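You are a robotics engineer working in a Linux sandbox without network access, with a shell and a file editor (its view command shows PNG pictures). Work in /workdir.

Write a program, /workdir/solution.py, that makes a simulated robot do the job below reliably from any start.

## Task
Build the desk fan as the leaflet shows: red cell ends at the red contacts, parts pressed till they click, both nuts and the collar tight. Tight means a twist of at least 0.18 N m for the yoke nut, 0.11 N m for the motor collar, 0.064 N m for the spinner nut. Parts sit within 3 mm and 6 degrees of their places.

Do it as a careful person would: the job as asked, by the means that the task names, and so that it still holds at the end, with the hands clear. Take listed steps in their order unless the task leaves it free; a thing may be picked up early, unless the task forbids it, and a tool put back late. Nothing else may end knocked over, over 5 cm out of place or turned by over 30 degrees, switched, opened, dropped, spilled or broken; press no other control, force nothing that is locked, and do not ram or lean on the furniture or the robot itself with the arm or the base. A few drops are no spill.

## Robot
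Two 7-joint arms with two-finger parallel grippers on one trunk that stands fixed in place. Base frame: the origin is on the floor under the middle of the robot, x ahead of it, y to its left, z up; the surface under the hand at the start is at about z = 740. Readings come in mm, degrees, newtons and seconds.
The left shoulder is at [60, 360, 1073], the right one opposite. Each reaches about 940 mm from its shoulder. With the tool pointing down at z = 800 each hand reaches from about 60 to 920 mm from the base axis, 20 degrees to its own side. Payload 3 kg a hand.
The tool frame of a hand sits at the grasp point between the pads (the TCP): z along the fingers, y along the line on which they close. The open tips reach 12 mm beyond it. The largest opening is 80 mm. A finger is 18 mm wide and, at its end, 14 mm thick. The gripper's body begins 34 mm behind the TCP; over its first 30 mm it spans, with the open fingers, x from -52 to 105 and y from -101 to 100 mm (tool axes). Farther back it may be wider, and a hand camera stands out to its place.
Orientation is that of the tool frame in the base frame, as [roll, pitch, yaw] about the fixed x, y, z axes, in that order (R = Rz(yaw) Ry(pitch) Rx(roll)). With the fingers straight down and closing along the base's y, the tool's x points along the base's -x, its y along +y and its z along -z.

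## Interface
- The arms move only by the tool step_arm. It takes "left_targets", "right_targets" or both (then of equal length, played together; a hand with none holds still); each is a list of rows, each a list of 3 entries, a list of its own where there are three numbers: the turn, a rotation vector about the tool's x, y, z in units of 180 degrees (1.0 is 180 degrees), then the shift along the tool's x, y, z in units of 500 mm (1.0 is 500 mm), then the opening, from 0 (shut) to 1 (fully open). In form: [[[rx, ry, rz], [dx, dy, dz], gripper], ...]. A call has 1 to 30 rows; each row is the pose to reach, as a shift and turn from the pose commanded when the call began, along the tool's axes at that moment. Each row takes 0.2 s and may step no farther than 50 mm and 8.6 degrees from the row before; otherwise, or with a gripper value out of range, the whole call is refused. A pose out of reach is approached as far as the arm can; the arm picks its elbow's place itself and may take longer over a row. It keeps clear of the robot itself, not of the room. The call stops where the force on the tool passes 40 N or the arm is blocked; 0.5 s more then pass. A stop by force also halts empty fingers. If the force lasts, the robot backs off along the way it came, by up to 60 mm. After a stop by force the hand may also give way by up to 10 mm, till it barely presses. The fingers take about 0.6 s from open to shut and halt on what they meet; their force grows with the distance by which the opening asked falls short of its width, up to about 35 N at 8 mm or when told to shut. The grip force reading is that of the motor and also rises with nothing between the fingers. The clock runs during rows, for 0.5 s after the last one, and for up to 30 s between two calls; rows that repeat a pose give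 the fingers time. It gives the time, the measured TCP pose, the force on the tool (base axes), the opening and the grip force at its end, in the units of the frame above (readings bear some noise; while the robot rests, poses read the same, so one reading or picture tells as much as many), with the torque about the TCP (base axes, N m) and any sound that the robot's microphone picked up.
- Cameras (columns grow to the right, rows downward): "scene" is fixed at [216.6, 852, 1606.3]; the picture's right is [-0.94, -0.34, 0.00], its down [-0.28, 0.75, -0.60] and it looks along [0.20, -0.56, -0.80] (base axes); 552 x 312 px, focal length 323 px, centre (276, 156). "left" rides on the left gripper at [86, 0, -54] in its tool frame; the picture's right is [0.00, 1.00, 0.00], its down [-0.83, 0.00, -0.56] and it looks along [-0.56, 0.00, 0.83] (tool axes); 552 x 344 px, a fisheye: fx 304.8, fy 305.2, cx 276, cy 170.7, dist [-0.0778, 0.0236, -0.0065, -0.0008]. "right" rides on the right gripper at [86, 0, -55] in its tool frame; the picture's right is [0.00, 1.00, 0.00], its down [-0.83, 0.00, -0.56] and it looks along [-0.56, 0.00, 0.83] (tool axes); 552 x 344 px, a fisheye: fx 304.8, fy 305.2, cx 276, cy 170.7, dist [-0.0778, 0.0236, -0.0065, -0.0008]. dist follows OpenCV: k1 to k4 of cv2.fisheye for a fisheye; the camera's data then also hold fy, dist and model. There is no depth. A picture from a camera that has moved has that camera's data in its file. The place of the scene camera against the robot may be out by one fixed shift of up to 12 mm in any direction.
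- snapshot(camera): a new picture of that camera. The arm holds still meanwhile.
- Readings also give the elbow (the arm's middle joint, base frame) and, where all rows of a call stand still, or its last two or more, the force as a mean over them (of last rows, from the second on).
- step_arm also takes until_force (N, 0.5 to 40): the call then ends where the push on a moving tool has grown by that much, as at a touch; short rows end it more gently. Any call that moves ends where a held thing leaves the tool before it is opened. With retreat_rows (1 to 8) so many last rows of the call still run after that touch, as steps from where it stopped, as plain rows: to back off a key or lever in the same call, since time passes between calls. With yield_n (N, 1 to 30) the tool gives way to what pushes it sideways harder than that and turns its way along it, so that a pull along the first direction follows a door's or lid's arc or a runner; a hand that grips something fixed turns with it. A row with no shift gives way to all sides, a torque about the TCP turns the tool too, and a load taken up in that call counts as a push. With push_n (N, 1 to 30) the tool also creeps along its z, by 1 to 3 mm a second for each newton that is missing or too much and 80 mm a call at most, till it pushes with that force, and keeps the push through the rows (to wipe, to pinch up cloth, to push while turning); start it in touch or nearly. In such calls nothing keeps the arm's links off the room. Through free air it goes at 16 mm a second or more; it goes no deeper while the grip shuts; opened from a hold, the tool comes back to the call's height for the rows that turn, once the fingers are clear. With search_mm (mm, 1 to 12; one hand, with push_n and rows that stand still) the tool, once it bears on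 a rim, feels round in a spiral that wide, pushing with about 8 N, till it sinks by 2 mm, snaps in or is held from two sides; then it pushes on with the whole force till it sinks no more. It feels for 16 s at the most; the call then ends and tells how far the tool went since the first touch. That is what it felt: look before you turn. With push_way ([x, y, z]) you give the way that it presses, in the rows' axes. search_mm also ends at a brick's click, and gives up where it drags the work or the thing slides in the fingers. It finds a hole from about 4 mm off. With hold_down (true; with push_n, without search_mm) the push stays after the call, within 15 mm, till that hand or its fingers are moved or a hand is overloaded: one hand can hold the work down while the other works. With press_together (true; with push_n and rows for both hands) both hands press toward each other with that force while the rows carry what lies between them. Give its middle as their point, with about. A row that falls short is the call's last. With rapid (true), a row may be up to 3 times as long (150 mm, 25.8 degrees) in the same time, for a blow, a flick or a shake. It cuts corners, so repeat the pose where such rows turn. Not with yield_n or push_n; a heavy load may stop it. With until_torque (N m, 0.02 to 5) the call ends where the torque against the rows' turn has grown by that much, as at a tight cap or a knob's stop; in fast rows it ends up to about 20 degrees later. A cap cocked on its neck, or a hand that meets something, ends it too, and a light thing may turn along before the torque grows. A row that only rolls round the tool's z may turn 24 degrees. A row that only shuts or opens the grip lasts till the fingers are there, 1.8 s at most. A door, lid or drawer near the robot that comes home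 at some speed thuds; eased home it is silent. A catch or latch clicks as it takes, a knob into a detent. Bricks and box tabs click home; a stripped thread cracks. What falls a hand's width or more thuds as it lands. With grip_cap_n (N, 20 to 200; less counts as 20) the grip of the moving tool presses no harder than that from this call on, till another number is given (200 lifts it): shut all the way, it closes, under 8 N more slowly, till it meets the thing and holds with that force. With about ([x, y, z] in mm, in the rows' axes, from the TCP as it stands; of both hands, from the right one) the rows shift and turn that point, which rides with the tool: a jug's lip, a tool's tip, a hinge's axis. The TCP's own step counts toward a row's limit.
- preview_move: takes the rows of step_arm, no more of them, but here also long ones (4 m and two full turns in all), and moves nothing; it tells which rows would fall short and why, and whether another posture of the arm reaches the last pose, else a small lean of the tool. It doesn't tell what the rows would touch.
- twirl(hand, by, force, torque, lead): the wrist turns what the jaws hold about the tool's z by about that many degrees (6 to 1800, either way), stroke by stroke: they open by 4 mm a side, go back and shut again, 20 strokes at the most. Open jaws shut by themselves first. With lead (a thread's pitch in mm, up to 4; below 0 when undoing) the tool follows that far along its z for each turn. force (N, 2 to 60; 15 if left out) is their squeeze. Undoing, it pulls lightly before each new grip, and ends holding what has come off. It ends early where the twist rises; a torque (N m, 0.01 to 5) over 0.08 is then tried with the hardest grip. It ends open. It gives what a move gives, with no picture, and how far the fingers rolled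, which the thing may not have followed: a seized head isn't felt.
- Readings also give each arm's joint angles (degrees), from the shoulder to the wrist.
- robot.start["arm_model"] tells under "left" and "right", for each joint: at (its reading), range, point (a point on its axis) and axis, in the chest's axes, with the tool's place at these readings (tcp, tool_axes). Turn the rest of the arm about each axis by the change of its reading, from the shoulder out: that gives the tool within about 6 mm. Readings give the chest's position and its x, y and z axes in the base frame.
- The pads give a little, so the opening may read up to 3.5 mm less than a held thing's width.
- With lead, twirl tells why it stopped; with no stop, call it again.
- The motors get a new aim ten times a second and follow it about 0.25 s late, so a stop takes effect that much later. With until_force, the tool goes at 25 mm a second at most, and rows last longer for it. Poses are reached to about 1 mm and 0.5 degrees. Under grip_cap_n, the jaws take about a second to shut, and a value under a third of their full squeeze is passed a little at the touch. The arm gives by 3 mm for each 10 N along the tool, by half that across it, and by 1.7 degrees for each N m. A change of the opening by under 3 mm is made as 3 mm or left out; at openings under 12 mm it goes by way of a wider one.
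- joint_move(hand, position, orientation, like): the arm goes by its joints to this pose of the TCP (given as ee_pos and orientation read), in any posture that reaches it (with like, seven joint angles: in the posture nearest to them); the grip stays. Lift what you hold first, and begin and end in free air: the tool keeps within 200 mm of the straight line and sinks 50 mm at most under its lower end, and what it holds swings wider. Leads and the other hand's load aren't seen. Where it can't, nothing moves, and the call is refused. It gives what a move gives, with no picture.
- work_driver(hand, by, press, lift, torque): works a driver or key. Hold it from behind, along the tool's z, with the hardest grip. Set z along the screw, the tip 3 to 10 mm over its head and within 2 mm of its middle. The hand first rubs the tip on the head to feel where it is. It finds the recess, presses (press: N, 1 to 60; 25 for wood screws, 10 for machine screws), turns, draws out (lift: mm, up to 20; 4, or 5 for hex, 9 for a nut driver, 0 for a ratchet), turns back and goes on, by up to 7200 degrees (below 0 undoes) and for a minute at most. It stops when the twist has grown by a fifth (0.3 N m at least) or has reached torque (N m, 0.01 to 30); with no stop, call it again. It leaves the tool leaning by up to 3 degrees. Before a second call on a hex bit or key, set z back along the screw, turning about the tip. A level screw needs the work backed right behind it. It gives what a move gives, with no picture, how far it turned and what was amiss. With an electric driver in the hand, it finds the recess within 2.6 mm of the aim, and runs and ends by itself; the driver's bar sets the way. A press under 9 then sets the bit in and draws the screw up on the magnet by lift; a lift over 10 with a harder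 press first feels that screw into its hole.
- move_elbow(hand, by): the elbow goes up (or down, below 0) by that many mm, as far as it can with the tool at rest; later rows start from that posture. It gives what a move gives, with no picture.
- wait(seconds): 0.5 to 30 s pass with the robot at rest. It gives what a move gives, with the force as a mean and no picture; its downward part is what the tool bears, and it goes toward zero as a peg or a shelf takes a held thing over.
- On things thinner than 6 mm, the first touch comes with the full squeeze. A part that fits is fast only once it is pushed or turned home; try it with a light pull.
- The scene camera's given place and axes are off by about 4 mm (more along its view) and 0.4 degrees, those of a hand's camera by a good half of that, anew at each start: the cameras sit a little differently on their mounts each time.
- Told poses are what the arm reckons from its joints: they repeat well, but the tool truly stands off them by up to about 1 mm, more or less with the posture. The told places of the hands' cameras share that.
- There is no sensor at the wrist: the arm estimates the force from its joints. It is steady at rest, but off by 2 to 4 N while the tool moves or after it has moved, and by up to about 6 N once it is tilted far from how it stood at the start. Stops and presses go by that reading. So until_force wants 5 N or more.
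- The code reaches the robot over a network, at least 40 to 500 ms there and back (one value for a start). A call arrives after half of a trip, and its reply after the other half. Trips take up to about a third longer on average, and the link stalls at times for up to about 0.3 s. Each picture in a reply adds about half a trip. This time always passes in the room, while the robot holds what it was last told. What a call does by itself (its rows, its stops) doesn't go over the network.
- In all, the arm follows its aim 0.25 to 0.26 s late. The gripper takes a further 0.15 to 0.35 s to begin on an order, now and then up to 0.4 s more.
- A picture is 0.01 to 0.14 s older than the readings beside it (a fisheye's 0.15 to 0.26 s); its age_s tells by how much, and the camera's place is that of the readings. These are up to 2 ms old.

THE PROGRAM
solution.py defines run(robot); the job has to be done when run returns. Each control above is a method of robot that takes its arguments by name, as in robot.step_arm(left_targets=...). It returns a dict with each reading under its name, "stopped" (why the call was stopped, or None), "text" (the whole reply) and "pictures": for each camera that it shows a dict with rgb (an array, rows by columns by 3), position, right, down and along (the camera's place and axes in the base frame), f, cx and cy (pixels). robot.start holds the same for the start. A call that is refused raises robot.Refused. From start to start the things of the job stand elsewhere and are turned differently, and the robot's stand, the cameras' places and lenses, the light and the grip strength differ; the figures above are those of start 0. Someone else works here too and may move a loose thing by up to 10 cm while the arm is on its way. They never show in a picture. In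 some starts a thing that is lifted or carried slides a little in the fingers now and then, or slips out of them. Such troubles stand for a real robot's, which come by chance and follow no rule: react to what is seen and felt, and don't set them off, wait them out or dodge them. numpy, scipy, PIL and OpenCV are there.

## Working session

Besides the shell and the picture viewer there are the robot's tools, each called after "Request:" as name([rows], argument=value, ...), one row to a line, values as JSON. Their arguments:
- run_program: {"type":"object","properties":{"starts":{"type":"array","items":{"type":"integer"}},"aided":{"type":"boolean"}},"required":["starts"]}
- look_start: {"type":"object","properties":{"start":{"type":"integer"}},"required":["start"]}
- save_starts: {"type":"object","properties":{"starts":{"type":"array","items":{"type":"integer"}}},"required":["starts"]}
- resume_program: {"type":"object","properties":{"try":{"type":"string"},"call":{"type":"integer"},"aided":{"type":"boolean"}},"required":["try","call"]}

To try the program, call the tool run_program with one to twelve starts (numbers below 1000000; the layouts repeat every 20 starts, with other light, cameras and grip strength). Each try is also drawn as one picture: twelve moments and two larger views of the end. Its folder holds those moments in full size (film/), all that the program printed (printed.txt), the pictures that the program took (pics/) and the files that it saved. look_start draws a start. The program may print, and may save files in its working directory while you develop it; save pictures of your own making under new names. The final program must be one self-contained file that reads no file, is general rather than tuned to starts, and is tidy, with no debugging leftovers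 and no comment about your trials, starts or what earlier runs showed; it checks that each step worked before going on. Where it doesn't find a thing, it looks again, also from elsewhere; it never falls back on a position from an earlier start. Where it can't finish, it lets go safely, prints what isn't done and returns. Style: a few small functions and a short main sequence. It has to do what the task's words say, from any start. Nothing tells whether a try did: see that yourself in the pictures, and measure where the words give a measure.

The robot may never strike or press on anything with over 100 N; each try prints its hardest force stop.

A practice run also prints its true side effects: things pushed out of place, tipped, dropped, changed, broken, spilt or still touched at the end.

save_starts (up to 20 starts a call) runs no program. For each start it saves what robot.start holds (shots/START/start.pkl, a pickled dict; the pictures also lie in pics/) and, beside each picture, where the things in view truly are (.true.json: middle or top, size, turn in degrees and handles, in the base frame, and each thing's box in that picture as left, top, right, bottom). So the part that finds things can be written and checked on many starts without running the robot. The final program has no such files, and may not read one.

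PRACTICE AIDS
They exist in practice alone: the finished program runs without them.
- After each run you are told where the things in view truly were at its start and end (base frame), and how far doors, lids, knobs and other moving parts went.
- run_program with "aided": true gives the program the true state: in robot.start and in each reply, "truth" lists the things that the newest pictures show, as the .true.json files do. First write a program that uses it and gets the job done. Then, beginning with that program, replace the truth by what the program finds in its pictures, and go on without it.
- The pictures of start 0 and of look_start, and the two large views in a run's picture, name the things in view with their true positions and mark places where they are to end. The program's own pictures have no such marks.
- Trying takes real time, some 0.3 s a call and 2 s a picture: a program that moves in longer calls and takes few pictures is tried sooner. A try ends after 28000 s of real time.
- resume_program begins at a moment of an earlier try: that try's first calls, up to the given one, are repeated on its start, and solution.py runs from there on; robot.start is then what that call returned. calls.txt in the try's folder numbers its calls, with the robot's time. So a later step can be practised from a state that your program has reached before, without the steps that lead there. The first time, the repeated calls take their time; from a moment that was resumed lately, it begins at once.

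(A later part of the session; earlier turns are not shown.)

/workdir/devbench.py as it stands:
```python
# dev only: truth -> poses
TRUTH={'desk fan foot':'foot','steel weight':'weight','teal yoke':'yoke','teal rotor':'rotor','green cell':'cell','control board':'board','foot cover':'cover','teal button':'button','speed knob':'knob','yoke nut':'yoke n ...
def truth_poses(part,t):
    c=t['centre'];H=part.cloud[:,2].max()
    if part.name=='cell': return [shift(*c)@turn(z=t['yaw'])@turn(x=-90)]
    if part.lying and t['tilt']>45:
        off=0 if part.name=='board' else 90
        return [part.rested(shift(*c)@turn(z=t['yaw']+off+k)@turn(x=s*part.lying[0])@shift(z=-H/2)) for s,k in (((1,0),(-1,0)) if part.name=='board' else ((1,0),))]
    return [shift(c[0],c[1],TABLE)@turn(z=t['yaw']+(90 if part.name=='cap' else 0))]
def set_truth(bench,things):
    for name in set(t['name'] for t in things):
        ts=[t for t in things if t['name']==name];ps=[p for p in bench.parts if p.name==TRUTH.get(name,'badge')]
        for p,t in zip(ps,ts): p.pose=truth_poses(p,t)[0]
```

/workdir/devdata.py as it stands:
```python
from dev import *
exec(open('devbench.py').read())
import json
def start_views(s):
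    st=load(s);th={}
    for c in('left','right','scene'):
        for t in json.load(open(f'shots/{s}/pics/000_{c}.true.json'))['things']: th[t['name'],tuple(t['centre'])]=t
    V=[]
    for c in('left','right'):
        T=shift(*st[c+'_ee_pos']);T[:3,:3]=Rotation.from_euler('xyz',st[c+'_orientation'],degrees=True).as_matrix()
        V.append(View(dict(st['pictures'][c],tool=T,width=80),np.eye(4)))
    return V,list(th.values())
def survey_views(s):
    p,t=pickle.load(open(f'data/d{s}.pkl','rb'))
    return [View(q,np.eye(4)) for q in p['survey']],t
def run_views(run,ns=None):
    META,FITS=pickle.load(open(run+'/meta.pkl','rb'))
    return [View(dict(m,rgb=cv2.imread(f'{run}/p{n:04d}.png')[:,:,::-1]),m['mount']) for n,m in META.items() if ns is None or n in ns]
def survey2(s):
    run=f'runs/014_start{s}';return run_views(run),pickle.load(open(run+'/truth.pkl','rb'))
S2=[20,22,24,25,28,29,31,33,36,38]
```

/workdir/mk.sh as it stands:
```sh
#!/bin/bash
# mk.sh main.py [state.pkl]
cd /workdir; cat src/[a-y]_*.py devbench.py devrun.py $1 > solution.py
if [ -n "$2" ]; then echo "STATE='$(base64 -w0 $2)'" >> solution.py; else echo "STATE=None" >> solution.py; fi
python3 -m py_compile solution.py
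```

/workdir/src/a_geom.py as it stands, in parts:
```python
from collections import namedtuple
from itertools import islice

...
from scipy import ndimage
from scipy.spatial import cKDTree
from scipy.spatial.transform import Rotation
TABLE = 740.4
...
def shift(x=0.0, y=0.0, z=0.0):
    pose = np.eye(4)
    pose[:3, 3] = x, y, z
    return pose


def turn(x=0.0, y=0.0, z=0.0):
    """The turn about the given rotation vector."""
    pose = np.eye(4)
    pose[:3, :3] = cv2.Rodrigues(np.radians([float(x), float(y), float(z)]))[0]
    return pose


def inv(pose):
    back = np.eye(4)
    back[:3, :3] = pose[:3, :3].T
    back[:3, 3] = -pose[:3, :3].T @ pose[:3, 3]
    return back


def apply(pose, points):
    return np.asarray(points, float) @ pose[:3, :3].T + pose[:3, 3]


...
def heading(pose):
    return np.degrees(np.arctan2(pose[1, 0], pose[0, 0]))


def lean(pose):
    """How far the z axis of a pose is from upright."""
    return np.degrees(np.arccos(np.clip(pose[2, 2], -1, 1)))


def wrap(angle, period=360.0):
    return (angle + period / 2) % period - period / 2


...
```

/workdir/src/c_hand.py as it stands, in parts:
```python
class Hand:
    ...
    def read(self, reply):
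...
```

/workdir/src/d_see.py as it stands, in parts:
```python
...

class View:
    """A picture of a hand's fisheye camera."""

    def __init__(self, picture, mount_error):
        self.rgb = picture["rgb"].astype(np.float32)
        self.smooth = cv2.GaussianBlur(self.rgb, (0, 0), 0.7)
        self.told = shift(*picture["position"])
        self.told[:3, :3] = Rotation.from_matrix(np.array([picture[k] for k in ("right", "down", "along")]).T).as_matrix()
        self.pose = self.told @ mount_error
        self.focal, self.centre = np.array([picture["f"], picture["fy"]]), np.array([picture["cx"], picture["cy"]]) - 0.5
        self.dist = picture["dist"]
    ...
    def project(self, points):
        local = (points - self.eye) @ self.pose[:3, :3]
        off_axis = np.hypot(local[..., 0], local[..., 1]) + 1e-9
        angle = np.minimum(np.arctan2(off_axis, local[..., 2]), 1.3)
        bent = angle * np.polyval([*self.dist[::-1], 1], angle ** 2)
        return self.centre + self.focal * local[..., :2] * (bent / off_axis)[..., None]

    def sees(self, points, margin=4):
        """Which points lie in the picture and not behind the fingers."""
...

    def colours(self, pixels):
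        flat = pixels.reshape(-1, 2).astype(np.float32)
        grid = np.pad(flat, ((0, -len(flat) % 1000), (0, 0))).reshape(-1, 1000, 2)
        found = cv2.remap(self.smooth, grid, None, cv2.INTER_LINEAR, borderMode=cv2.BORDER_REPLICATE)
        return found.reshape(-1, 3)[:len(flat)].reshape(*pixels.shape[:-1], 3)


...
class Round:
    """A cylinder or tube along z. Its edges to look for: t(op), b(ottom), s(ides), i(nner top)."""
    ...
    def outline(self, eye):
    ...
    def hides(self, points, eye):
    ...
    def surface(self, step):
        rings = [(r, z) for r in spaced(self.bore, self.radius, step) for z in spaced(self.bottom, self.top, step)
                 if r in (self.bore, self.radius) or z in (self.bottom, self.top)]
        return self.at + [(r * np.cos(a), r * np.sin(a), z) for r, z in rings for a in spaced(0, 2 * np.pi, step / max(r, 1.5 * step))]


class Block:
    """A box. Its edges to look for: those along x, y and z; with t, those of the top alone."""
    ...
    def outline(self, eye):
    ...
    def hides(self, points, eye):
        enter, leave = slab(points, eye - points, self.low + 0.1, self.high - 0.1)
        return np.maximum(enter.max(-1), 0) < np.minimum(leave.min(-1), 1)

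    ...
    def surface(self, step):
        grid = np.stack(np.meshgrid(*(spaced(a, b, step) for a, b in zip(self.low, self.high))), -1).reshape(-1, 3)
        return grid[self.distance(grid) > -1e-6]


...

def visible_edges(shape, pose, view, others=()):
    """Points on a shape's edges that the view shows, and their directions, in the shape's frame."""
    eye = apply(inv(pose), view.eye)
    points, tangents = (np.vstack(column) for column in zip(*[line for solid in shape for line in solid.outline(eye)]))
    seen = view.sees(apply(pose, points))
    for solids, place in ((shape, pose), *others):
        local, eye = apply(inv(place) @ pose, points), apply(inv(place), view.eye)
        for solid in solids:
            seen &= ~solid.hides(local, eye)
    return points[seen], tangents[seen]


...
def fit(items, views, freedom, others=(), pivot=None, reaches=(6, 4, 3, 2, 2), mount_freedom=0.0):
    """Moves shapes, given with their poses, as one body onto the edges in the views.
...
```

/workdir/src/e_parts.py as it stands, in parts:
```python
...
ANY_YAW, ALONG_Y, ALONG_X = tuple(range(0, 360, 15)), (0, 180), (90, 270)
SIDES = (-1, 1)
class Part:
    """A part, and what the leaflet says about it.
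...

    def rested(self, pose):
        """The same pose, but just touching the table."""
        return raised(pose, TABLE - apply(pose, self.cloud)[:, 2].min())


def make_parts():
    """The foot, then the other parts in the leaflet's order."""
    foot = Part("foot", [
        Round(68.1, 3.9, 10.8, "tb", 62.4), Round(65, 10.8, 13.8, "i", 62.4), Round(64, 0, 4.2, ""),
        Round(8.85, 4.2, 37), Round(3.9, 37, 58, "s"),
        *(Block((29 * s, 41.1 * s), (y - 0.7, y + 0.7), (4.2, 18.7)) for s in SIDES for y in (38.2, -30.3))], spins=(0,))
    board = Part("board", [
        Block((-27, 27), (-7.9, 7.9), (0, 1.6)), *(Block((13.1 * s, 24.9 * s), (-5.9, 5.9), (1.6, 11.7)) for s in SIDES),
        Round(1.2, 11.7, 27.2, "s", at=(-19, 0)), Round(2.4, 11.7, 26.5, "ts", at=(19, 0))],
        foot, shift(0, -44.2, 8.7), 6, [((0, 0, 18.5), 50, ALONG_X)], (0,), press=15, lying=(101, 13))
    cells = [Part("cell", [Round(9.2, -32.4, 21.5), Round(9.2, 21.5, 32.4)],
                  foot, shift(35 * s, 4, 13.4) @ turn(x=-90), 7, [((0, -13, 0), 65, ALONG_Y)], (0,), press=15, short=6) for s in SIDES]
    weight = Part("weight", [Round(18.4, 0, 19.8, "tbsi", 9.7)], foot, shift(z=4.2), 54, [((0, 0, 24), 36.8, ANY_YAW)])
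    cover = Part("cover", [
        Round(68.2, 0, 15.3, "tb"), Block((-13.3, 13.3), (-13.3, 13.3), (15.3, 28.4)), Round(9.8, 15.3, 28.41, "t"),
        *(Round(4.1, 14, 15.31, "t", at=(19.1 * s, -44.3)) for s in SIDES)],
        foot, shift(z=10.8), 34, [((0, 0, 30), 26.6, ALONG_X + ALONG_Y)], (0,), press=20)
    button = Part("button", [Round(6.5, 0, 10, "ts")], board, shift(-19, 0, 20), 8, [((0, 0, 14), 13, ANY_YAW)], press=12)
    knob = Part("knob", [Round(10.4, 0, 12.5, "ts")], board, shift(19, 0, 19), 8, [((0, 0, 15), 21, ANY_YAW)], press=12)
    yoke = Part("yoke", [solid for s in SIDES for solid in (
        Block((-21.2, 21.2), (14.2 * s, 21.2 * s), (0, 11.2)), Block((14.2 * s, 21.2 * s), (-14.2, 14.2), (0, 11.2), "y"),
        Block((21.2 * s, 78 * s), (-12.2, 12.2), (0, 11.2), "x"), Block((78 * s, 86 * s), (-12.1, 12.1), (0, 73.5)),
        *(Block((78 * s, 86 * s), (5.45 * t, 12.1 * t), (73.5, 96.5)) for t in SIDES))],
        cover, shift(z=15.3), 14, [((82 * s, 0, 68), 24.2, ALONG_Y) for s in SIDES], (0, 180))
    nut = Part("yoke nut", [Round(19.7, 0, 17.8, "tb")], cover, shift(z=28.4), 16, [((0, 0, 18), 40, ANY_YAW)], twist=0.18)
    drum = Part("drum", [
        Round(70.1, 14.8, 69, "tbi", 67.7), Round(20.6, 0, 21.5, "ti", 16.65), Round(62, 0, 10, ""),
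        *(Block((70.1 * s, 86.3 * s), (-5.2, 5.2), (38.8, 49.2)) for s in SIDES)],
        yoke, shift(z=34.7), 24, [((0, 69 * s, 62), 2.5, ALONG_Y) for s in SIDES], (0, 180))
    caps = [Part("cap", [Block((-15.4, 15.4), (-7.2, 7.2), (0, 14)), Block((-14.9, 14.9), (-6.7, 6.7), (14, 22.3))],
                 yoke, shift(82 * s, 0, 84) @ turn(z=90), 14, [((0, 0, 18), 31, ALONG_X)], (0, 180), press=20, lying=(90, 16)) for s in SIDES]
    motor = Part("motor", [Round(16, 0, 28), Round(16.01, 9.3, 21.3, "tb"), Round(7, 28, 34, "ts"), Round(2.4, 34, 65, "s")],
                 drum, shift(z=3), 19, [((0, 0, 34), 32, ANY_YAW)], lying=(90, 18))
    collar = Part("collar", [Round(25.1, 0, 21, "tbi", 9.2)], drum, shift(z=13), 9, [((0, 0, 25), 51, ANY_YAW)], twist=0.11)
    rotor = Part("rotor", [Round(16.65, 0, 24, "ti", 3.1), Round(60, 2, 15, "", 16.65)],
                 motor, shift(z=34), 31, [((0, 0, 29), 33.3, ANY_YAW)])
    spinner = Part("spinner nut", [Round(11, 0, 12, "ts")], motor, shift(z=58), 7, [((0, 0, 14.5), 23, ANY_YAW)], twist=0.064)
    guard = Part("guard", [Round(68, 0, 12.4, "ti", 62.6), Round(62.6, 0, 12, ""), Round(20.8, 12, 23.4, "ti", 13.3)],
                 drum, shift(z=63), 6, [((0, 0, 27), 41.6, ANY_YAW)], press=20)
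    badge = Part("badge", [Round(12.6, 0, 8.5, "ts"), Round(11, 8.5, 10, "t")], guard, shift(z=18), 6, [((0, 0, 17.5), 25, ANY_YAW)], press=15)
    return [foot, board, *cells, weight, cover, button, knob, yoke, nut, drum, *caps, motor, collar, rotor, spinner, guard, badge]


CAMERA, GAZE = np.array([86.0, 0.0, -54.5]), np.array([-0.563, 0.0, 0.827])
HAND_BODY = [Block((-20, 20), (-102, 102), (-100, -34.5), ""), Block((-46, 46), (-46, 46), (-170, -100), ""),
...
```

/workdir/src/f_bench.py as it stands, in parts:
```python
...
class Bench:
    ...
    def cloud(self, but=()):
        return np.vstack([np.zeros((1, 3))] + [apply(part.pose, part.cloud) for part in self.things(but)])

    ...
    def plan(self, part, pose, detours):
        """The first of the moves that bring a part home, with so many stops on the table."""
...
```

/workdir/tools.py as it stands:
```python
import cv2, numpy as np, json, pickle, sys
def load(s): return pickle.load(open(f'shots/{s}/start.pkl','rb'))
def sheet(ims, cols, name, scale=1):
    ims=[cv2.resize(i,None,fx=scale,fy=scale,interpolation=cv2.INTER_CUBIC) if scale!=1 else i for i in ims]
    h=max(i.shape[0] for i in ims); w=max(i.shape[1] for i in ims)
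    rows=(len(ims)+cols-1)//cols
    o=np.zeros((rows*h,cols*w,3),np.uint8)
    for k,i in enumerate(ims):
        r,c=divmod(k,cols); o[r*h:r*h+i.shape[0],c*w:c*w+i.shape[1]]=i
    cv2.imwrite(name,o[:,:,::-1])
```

View /workdir/v/a.png

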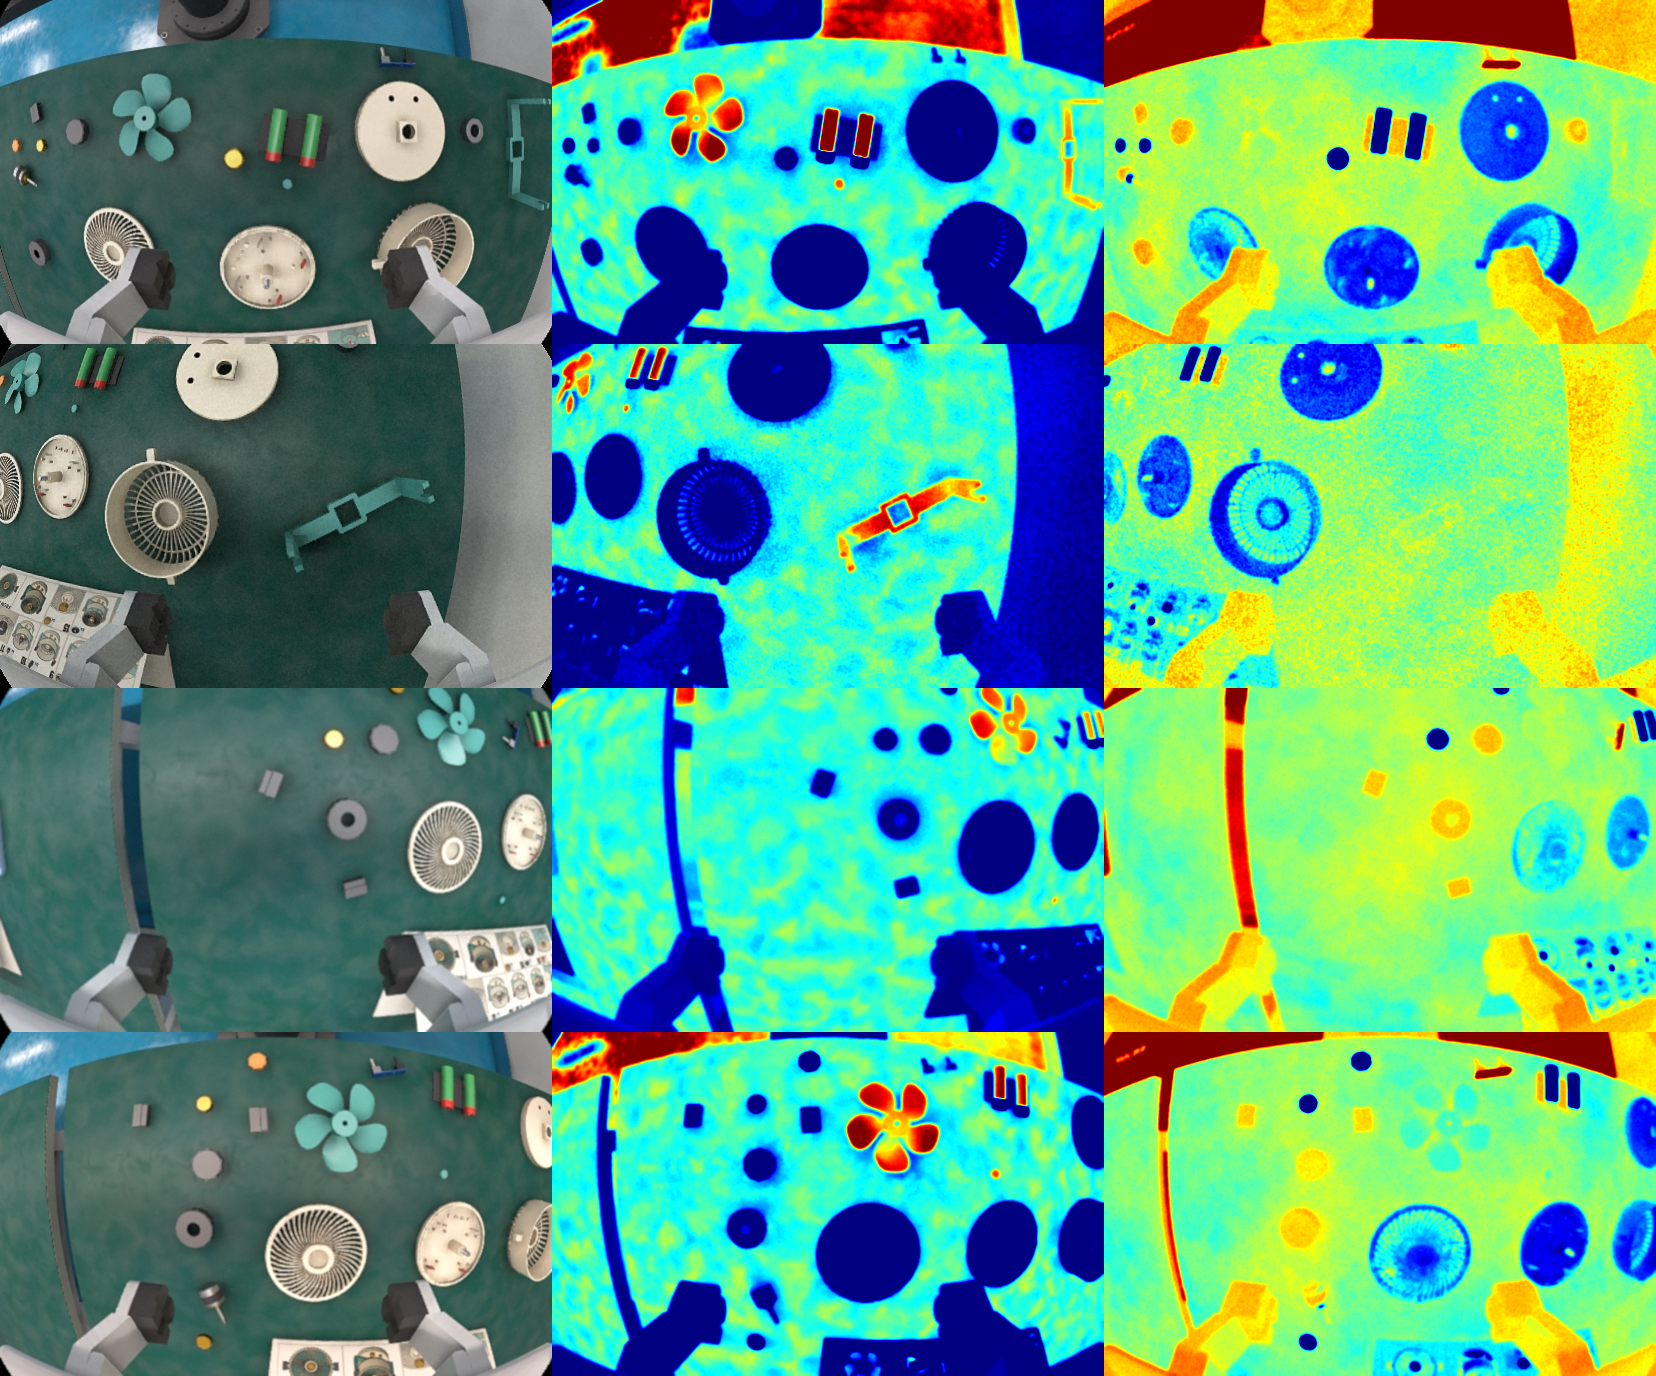

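```bash
cd /workdir; python3 - <<'E'
import re
s=open('src/d_see.py').read()
s=s.replace('''class View:
    """A picture of a hand's fisheye camera."""
''','''MAT, TEAL, GREEN, BLUE, RED, YELLOW, ORANGE, CREAM, GREY, BLACK = (1 << k for k in range(10))
STEEL = CREAM | GREY | BLACK


def name_paints(rgb):
    """The paint of each pixel, judged against the green mat."""
    red, green, blue = np.moveaxis(rgb + 1, -1, 0)
    greenish = (green > 1.25 * red) & (green > blue)
    mat = np.median(rgb[greenish], axis=0) + 1 if greenish.sum() > 2000 else np.array([50.0, 85.0, 78.0])
    greener, bluer = (green - red) / (mat[1] - mat[0]), (blue - green + mat[1] - mat[2]) / (mat[1] - mat[0])
    like = ((np.abs(greener - 1) < 0.4) & (np.abs(bluer) < 0.3)).astype(np.float32)
    greener *= (cv2.blur(like, (91, 91)) + 0.05) / (cv2.blur(like * greener, (91, 91)) + 0.05)
    rules = {BLUE: (bluer > 0.5) & (blue > 1.3 * red), GREEN: (greener > 0.9) & (bluer < -0.55), TEAL: greener > 1.33,
             MAT: greener > 0.42, RED: (red > 1.55 * green) & (blue > 0.75 * green), ORANGE: (red > 1.38 * green) & (blue < 0.8 * green),
             YELLOW: blue < 0.72 * green, CREAM: green > 1.55 * mat[1], BLACK: green < 0.65 * mat[1]}
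    return np.select(list(rules.values()), list(rules), GREY)


class View:
    """A picture of a hand's fisheye camera."""
''')
s=s.replace('''    def colours(self, pixels):''','''    @cached_property
    def paint_map(self):
        return name_paints(self.smooth)

    def paints(self, points):
        u, v = np.rint(self.project(points)).astype(int).T
        return self.paint_map[v.clip(0, 343), u.clip(0, 551)]

    def colours(self, pixels):''')
s=s.replace('''def visible_edges(shape, pose, view, others=()):
    """Points on a shape's edges that the view shows, and their directions, in the shape's frame."""
    eye = apply(inv(pose), view.eye)
    points, tangents = (np.vstack(column) for column in zip(*[line for solid in shape for line in solid.outline(eye)]))
    seen = view.sees(apply(pose, points))
    for solids, place in ((shape, pose), *others):
        local, eye = apply(inv(place) @ pose, points), apply(inv(place), view.eye)
        for solid in solids:
            seen &= ~solid.hides(local, eye)
    return points[seen], tangents[seen]
''','''def shown(view, points, items):
    """Which points a view shows in spite of some shapes, given with their poses."""
    seen = view.sees(points)
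    for shape, pose in items:
        local, eye = apply(inv(pose), points), apply(inv(pose), view.eye)
        for solid in shape:
            seen &= ~solid.hides(local, eye)
    return seen


def visible_edges(shape, pose, view, others=()):
    """Points on a shape's edges that the view shows, and their directions, in the shape's frame."""
    eye = apply(inv(pose), view.eye)
    points, tangents = (np.vstack(column) for column in zip(*[line for solid in shape for line in solid.outline(eye)]))
    seen = shown(view, apply(pose, points), [(shape, pose), *others])
    return points[seen], tangents[seen]


def painted(paint, *solids):
    """Gives solids their paint, and some points at which to look for it."""
    for solid in solids:
        points = solid.surface(np.ptp(solid.surface(8), axis=0).max() / 13)
        solid.paint, solid.marks = paint, points[np.random.default_rng(0).permutation(len(points))[:150]]
    return list(solids)


def paint_share(items, views, others=()):
    """How far the solids in view show their paints."""
    solids = [(solid, pose) for shape, pose in items for solid in shape]
    points = np.vstack([apply(pose, solid.marks) for solid, pose in solids])
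    owner = np.repeat(np.arange(len(solids)), [len(solid.marks) for solid, _ in solids])
    wanted, right, count = np.array([solid.paint for solid, _ in solids])[owner], 0, 0
    for view in views:
        seen = shown(view, points, [*items, *others])
        count += np.bincount(owner, seen)
        right += np.bincount(owner, seen & (view.paints(points) & wanted > 0))
    return np.sum(right / (count + 3)) / (np.sum(count / (count + 3)) + 1e-9)
''')
open('src/d_see.py','w').write(s)
s=open('src/a_geom.py').read()
s=s.replace('from itertools','from functools import cached_property\nfrom itertools').replace('from scipy.spatial import','from scipy.optimize import linear_sum_assignment\nfrom scipy.spatial import')
open('src/a_geom.py','w').write(s)

s=open('src/e_parts.py').read()
a=s.index('def make_parts');b=s.index('CAMERA, GAZE')
s=s[:a]+'''def make_parts():
    """The foot, then the other parts in the leaflet's order."""
    def contacts(y):
        return (Block((29 * s, 41.1 * s), (y - 0.7, y + 0.7), (4.2, 18.7)) for s in SIDES)

    foot = Part("foot", painted(CREAM, Round(68.1, 3.9, 10.8, "tb", 62.4), Round(65, 10.8, 13.8, "i", 62.4), Round(64, 0, 4.2, ""))
                + painted(STEEL, Round(8.85, 4.2, 37), Round(3.9, 37, 58, "s"), *contacts(-30.3))
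                + painted(RED | ORANGE, *contacts(38.2)), spins=(0,))
    board = Part("board", painted(BLUE, Block((-27, 27), (-7.9, 7.9), (0, 1.6)))
                 + painted(BLACK, Block((-24.9, -13.1), (-5.9, 5.9), (1.6, 11.7)), Round(1.2, 11.7, 27.2, "s", at=(-19, 0)))
                 + painted(GREY | CREAM, Block((13.1, 24.9), (-5.9, 5.9), (1.6, 11.7)), Round(2.4, 11.7, 26.5, "ts", at=(19, 0))),
                 foot, shift(0, -44.2, 8.7), 6, [((0, 0, 18.5), 50, ALONG_X)], (0,), press=15, lying=(101, 13))
    cells = [Part("cell", painted(GREEN, Round(9.2, -32.4, 21.5)) + painted(RED, Round(9.2, 21.5, 32.4)),
                  foot, shift(35 * s, 4, 13.4) @ turn(x=-90), 7, [((0, -13, 0), 65, ALONG_Y)], (0,), press=15, short=6) for s in SIDES]
    weight = Part("weight", painted(STEEL, Round(18.4, 0, 19.8, "tbsi", 9.7)), foot, shift(z=4.2), 54, [((0, 0, 24), 36.8, ANY_YAW)])
    cover = Part("cover", painted(CREAM, Round(68.2, 0, 15.3, "tb"), Block((-13.3, 13.3), (-13.3, 13.3), (15.3, 28.4)))
                 + painted(STEEL | MAT, Round(9.8, 15.3, 28.41, "t"))
                 + painted(BLACK | GREY | MAT, *(Round(4.1, 14, 15.51, "t", at=(19.1 * s, -44.3)) for s in SIDES)),
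                 foot, shift(z=10.8), 34, [((0, 0, 30), 26.6, ALONG_X + ALONG_Y)], (0,), press=20)
    button = Part("button", painted(TEAL, Round(6.5, 0, 10, "ts")), board, shift(-19, 0, 20), 8, [((0, 0, 14), 13, ANY_YAW)], press=12)
    knob = Part("knob", painted(YELLOW, Round(10.4, 0, 12.5, "ts")), board, shift(19, 0, 19), 8, [((0, 0, 15), 21, ANY_YAW)], press=12)
    yoke = Part("yoke", painted(TEAL, *(solid for s in SIDES for solid in (
        Block((-21.2, 21.2), (14.2 * s, 21.2 * s), (0, 11.2)), Block((14.2 * s, 21.2 * s), (-14.2, 14.2), (0, 11.2), "y"),
        Block((21.2 * s, 78 * s), (-12.2, 12.2), (0, 11.2), "x"), Block((78 * s, 86 * s), (-12.1, 12.1), (0, 73.5)),
        *(Block((78 * s, 86 * s), (5.45 * t, 12.1 * t), (73.5, 96.5)) for t in SIDES)))),
        cover, shift(z=15.3), 14, [((82 * s, 0, 68), 24.2, ALONG_Y) for s in SIDES], (0, 180))
    nut = Part("yoke nut", painted(GREY | BLACK, Round(19.7, 0, 17.8, "tb")), cover, shift(z=28.4), 16, [((0, 0, 18), 40, ANY_YAW)], twist=0.18)
    drum = Part("drum", painted(CREAM | GREY, Round(70.1, 14.8, 69, "tbi", 67.7), Round(20.6, 0, 21.5, "ti", 16.65), Round(62, 0, 10, ""),
                                *(Block((70.1 * s, 86.3 * s), (-5.2, 5.2), (38.8, 49.2)) for s in SIDES)),
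                yoke, shift(z=34.7), 24, [((0, 69 * s, 62), 2.5, ALONG_Y) for s in SIDES], (0, 180))
    caps = [Part("cap", painted(GREY | BLACK, Block((-15.4, 15.4), (-7.2, 7.2), (0, 14)), Block((-14.9, 14.9), (-6.7, 6.7), (14, 22.3))),
                 yoke, shift(82 * s, 0, 84) @ turn(z=90), 14, [((0, 0, 18), 31, ALONG_X)], (0, 180), press=20, lying=(90, 16)) for s in SIDES]
    motor = Part("motor", painted(STEEL, Round(16, 0, 28), Round(16.01, 9.3, 21.3, "tb"), Round(2.4, 34, 65, "s"))
                 + painted(YELLOW | ORANGE, Round(7, 28, 34, "ts")), drum, shift(z=3), 19, [((0, 0, 34), 32, ANY_YAW)], lying=(90, 18))
    collar = Part("collar", painted(GREY | BLACK, Round(25.1, 0, 21, "tbi", 9.2)), drum, shift(z=13), 9, [((0, 0, 25), 51, ANY_YAW)], twist=0.11)
    rotor = Part("rotor", painted(TEAL, Round(16.65, 0, 24, "ti", 3.1)) + painted(TEAL | MAT, Round(60, 2, 15, "", 16.65)),
                 motor, shift(z=34), 31, [((0, 0, 29), 33.3, ANY_YAW)])
    spinner = Part("spinner nut", painted(ORANGE, Round(11, 0, 12, "ts")), motor, shift(z=58), 7, [((0, 0, 14.5), 23, ANY_YAW)], twist=0.064)
    guard = Part("guard", painted(CREAM, Round(68, 0, 12.4, "ti", 62.6), Round(20.8, 12, 23.4, "ti", 13.3))
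                 + painted(STEEL | MAT, Round(62.6, 0, 12, "")), drum, shift(z=63), 6, [((0, 0, 27), 41.6, ANY_YAW)], press=20)
    badge = Part("badge", painted(YELLOW, Round(12.6, 0, 8.5, "ts"), Round(11, 8.5, 10, "t")),
                 guard, shift(z=18), 6, [((0, 0, 17.5), 25, ANY_YAW)], press=15)
    return [foot, board, *cells, weight, cover, button, knob, yoke, nut, drum, *caps, motor, collar, rotor, spinner, guard, badge]


'''+s[b:]
open('src/e_parts.py','w').write(s)
E
cat > det0.py <<'E'
from devdata import *
import time
GRID=np.stack(np.meshgrid(np.arange(130,1000,2.),np.arange(-490,840,2.),[TABLE+6],indexing='ij'),-1)[:,:,0]
def paint_plan(views,paint):
    pts=GRID.reshape(-1,3);votes,total=np.zeros((2,len(pts)))
    for v in views:
        off=np.linalg.norm(pts[:,:2]-v.eye[:2],axis=1)/(v.eye[2]-TABLE)
        near=np.flatnonzero(off<1.2);near=near[v.sees(pts[near])]
        w=np.exp(-(off[near]/.6)**2)
        votes[near]+=w*(v.paints(pts[near])&paint>0);total[near]+=w
    return (votes/(total+1e-9)).reshape(GRID.shape[:2])
if __name__=='__main__':
    ims=[]
    pal=np.zeros((513,3),np.uint8)
    for k,c in zip((MAT,TEAL,GREEN,BLUE,RED,YELLOW,ORANGE,CREAM,GREY,BLACK),((0,60,0),(0,255,255),(0,255,0),(0,0,255),(255,0,0),(255,255,0),(255,140,0),(255,255,255),(128,128,128),(0,0,0))): pal[k]=c
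    for s in (20,22,24,31,36,38):
        V,T=survey2(s);t=time.time();m=paint_plan(V,MAT);print(time.time()-t)
        ims+=[np.dstack([m<.2,m<.2,m<.5]).astype(np.uint8)*255]
    for s,k in ((20,7),(22,4),(24,4)): ims+=[pal[survey2(s)[0][k].paint_map]]
    sheet(ims,3,'v/a.png',.85)
E
python3 det0.py
```

```text
1.2561397552490234
1.0873055458068848
1.0965909957885742
1.1007943153381348
1.0938684940338135
1.091489553451538
```

View /workdir/v/a.png

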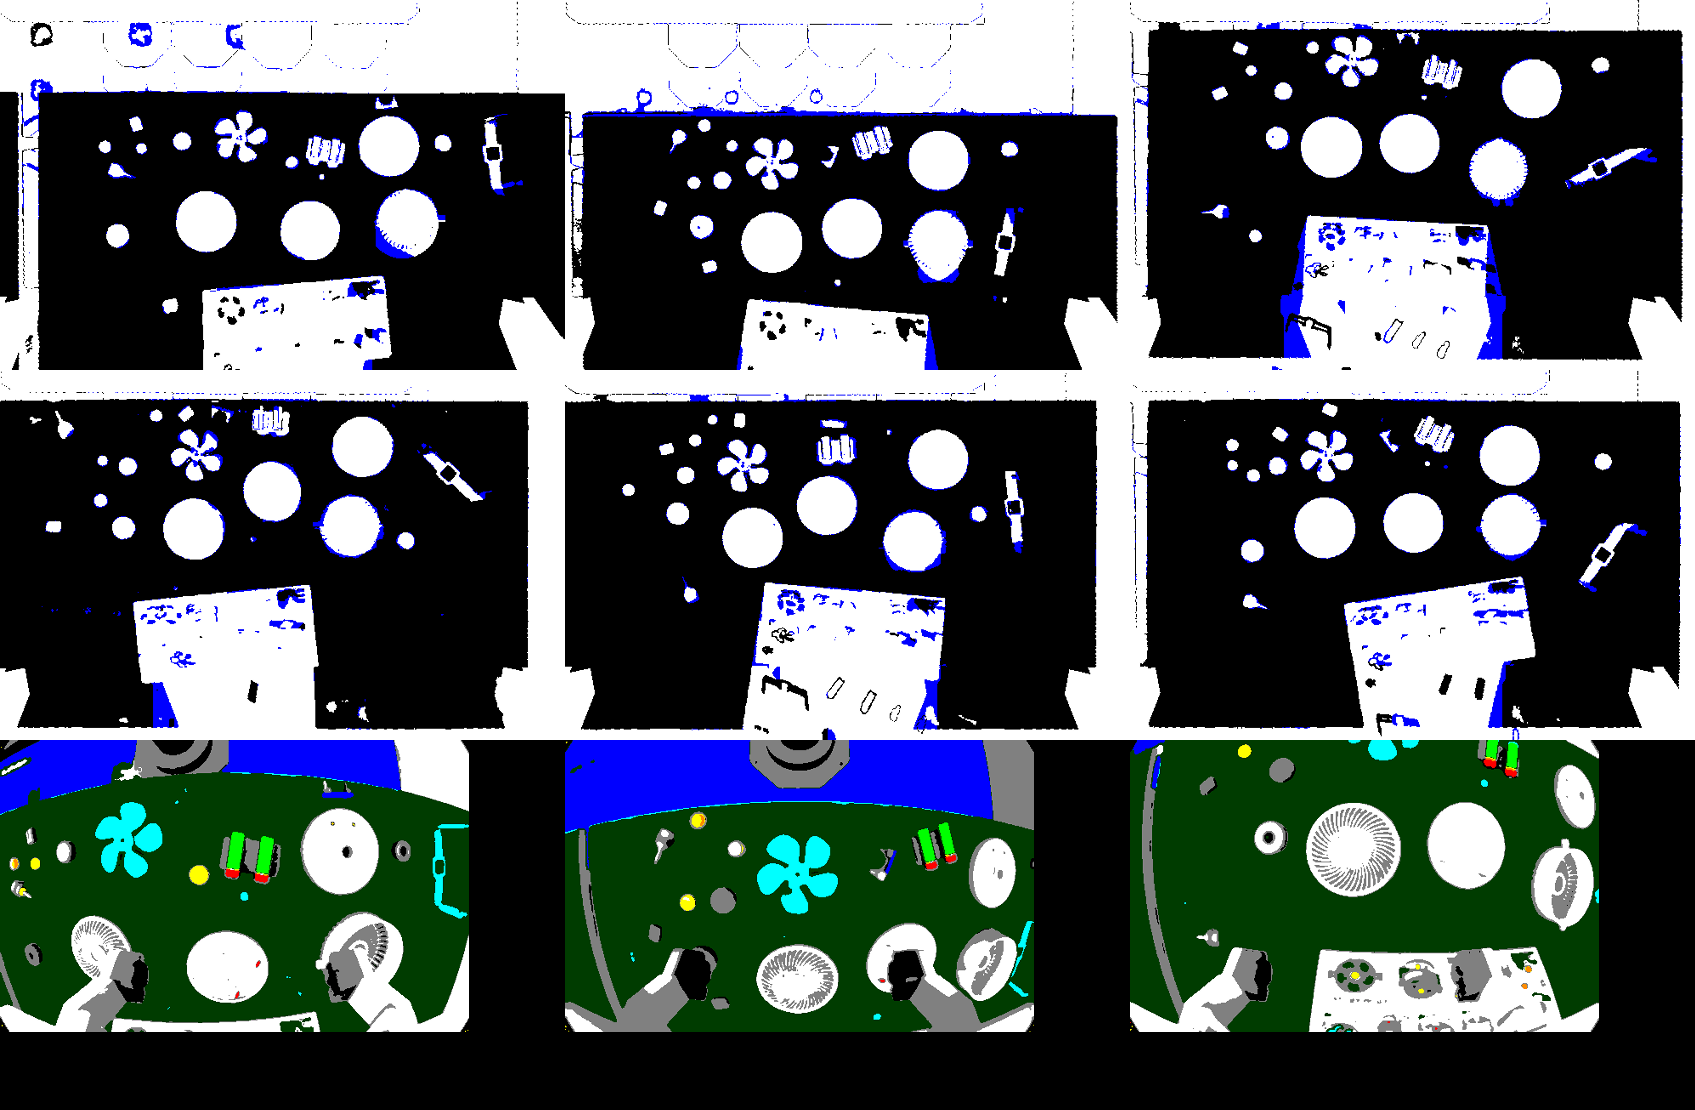

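```bash
cd /workdir; sed -i 's/RED: (red > 1.55 \* green) & (blue > 0.75 \* green), ORANGE: (red > 1.38 \* green) & (blue < 0.8 \* green)/RED: (red > 1.25 * green) \& (blue > 0.78 * green), ORANGE: red > 1.38 * green/' src/d_see.py
sed -i 's/painted(GREY | BLACK, Round(19.7/painted(STEEL, Round(19.7/; s/painted(GREY | BLACK, Block((-15.4/painted(STEEL, Block((-15.4/; s/painted(GREY | BLACK, Round(25.1/painted(STEEL, Round(25.1/' src/e_parts.py
python3 - <<'E'
s=open('/workdir/src/e_parts.py').read()
s=s.replace('''    def rested(self, pose):''','''    def rests(self):
        """The ways in which it may rest on the table, to within 15 degrees."""
        if self.short:
            return [shift(z=TABLE + 12) @ turn(z=yaw) @ turn(x=-90) for yaw in ANY_YAW]
        rests = [turn(z=yaw) for yaw in range(0, 360 // len(self.spins), 15)]
        if self.lying:
            rests += [turn(z=yaw) @ turn(x=s * self.lying[0]) for yaw in ANY_YAW for s in SIDES[len(self.spins) > 1:]]
        return [self.rested(rest) for rest in rests]

    def rested(self, pose):''')
s=s.replace('''CAMERA, GAZE =''','''def make_fixtures():
    """The leaflet's stand and the cells' tray."""
    return [Part("leaflet", painted(STEEL, Block((0, 1), (-210, 210), (0, 297)), Block((1, 110), (-208, 208), (70, 250), ""))),
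            Part("tray", painted(STEEL, Block((-42, 42), (-24, 24), (0, 9))))]


CAMERA, GAZE =''')
open('/workdir/src/e_parts.py','w').write(s)
E
cat > src/ea_find.py <<'E'


# ---------------------------------------------------------------- finding things

class Plan:
    """The table from above, in squares of 2 mm, as some views agree on it."""

    def __init__(self, views):
        self.views = views
        self.grid = np.stack(np.meshgrid(np.arange(130, 1000, 2.0), np.arange(-490, 840, 2.0), TABLE + 6), -1)[:, :, 0]
        points = self.grid.reshape(-1, 3)
        self.paints, self.weights = np.zeros((2, len(views), len(points)), np.float32)
        for view, paints, weights in zip(views, self.paints, self.weights):
            slant = np.linalg.norm(points[:, :2] - view.eye[:2], axis=1) / (view.eye[2] - TABLE)
            near = np.flatnonzero(slant < 1.3)
            near = near[view.sees(points[near])]
            paints[near], weights[near] = view.paints(points[near]), np.exp(-(slant[near] / 0.6) ** 2)
        self.paints, self.weights = self.paints.astype(np.int16), self.weights / (self.weights.sum(0) + 1e-9)

    def share(self, paint):
        return (self.weights * (self.paints & paint > 0)).sum(0).reshape(self.grid.shape[:2])

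    def patches(self, paint):
        """The points of each patch of a paint."""
        paint, level = (STEEL, 0.7) if paint & STEEL else (paint, 0.35)
        labels, _ = ndimage.label(ndimage.binary_fill_holes(ndimage.binary_closing(self.share(paint) > level)))
        return [self.grid[box][labels[box] == k + 1] for k, box in enumerate(ndimage.find_objects(labels))]

    def best_views(self, point, radius, count=3):
        """The views that show a round place best."""
        ring = point + Round(radius, 0, 0).surface(radius / 2)
        merit = [view.sees(ring).mean() ** 3 / np.linalg.norm(view.eye - point) ** 2 for view in self.views]
        return [self.views[k] for k in np.argsort(merit)[::-1][:count] if merit[k] > 0.3 * max(merit)]


def span(points):
    """The middle and the diameter of the circle round some points, seen from above."""
    middle, radius = cv2.minEnclosingCircle(points[:, :2].astype(np.float32))
    return np.array(middle), 2 * radius


def judge(items, views, turns, others=()):
    """Fits shapes onto some views from a rough start. Returns their motion, and how like them the thing is."""
    motion, edges = fit(items, views, (6, 6, 1.5, 0, 0, 8 * turns), others, reaches=(7, 5, 3, 2, 2))
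    return motion, edges * paint_share([(shape, motion @ pose) for shape, pose in items], views, others)


def recognise(part, patch, plan):
    """How like a part a patch is, and the part's pose there."""
    key = np.vstack([solid.marks for solid in part.shape if solid.paint == part.shape[0].paint])
    middle, size = span(patch)
    starts = [shift(*(middle - at)) @ rest for rest in part.rests() for at, expected in [span(apply(rest, key))]
              if 0.5 * expected - 3 < size < 1.25 * expected + 8]
    views, best = plan.best_views(np.r_[middle, TABLE], size / 2 + 5), (0.0, None)
    if views:
        for start in sorted(starts, key=lambda pose: -paint_share([(part.shape, pose)], views[:2]))[:4]:
            motion, score = judge([(part.shape, start)], views, len(starts) > 1)
            best = max(best, (score, motion @ start), key=lambda entry: entry[0])
    return best
E
cat > det0.py <<'E'
from devdata import *
import time
for s in map(int,sys.argv[1:]):
    V,T=survey2(s) if s>=20 else survey_views(s);t=time.time();plan=Plan(V);parts=make_parts();done=set()
    for p in parts:
        if p.name in done: continue
        done.add(p.name);t1=time.time()
        R=sorted([recognise(p,pa,plan) for pa in plan.patches(p.shape[0].paint) if len(pa)>=5],key=lambda e:-e[0])
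        tp=[q for t_ in T if TRUTH.get(t_['name'],'badge')==p.name for q in truth_poses(p,t_)[:1]]
        out=[]
        for sc,P in R[:3]:
            if sc<.1: break
            c=apply(P,(p.cloud.max(0)+p.cloud.min(0))/2);t_=min(T,key=lambda t:np.hypot(*(c[:2]-t['centre'][:2])));d=np.hypot(*(c[:2]-t_['centre'][:2]))
            nm=TRUTH.get(t_['name'],'badge') if d<25 else '?'
            out.append(f"{sc:.2f} "+(f"OK d{d:.0f} a{wrap(heading(P)-t_['yaw']):.0f} l{lean(P):.0f}" if nm==p.name else nm))
        print(s,p.name,f'{time.time()-t1:.1f}s',' | '.join(out))
E
python3 det0.py 20 31
```

```text
Traceback (most recent call last):
  File "/workdir/det0.py", line 4, in <module>
    V,T=survey2(s) if s>=20 else survey_views(s);t=time.time();plan=Plan(V);parts=make_parts();done=set()
                                                                    ^^^^
NameError: name 'Plan' is not defined
```

```bash
cd /workdir; sed -i 's/\[a-y\]_\*/[a-y]*_*/' dev.py mk.sh; sed -i 's/^cd \/workdir; cat/export LC_ALL=C; cd \/workdir; cat/' mk.sh; python3 det0.py 20 31
```

```text
20 foot 1.6s 0.61 OK d3 a1 l0 | 0.43 ? | 0.28 drum
20 board 0.7s 0.43 OK d2 a1 l101
20 cell 0.2s 0.68 OK d3 a0 l90 | 0.56 OK d3 a1 l90
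20 weight 0.4s 0.83 OK d2 a88 l0 | 0.60 yoke nut | 0.17 cap
20 cover 1.0s 0.63 OK d2 a-0 l0 | 0.48 ? | 0.31 foot
20 button 0.1s 0.50 OK d2 a16 l0
20 knob 0.1s 0.47 OK d4 a42 l0 | 0.47 ? | 0.19 spinner nut
20 yoke 0.8s 
20 yoke nut 0.4s 0.79 OK d5 a65 l0 | 0.48 weight | 0.20 cell
20 drum 1.0s 0.33 OK d5 a83 l0 | 0.18 ? | 0.17 cover
20 cap 1.3s 0.54 OK d5 a-90 l90 | 0.41 OK d1 a88 l0 | 0.39 weight
20 motor 1.9s 0.57 OK d4 a90 l90 | 0.22 weight | 0.19 cap
20 collar 0.4s 0.87 OK d4 a-22 l0 | 0.20 weight | 0.13 ?
20 rotor 0.2s 0.11 ?
20 spinner nut 0.1s 0.55 OK d5 a22 l0
20 guard 0.3s 0.75 ? | 0.55 foot | 0.41 cover
20 badge 0.2s 0.56 ? | 0.20 spinner nut | 0.15 knob
31 foot 3.3s 0.53 OK d3 a1 l0 | 0.42 ? | 0.27 drum
31 board 0.1s 
31 cell 0.2s 0.43 OK d2 a0 l90 | 0.31 OK d3 a1 l90
31 weight 1.9s 0.84 OK d5 a-80 l0 | 0.64 yoke nut | 0.19 cap
31 cover 2.6s 0.47 OK d5 a-0 l0 | 0.44 ? | 0.39 drum
31 button 0.3s 0.27 OK d2 a-78 l0 | 0.11 ?
31 knob 0.1s 0.53 ? | 0.49 OK d2 a38 l0
31 yoke 0.9s 0.11 ?
31 yoke nut 1.9s 0.73 OK d3 a-151 l0 | 0.40 weight | 0.38 collar
31 drum 2.5s 0.81 OK d5 a-180 l0 | 0.19 ? | 0.16 cover
31 cap 2.9s 0.70 OK d3 a95 l90 | 0.64 OK d3 a89 l90 | 0.38 weight
31 motor 3.0s 0.58 OK d3 a92 l90 | 0.28 weight | 0.20 yoke nut
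31 collar 1.9s 0.89 OK d3 a93 l0 | 0.14 weight | 0.13 cell
31 rotor 0.2s 0.16 ? | 0.13 ? | 0.10 ?
31 spinner nut 0.1s 0.53 ?
31 guard 1.9s 0.75 ? | 0.45 foot | 0.40 drum
31 badge 0.2s 0.49 ? | 0.20 knob | 0.13 ?
```

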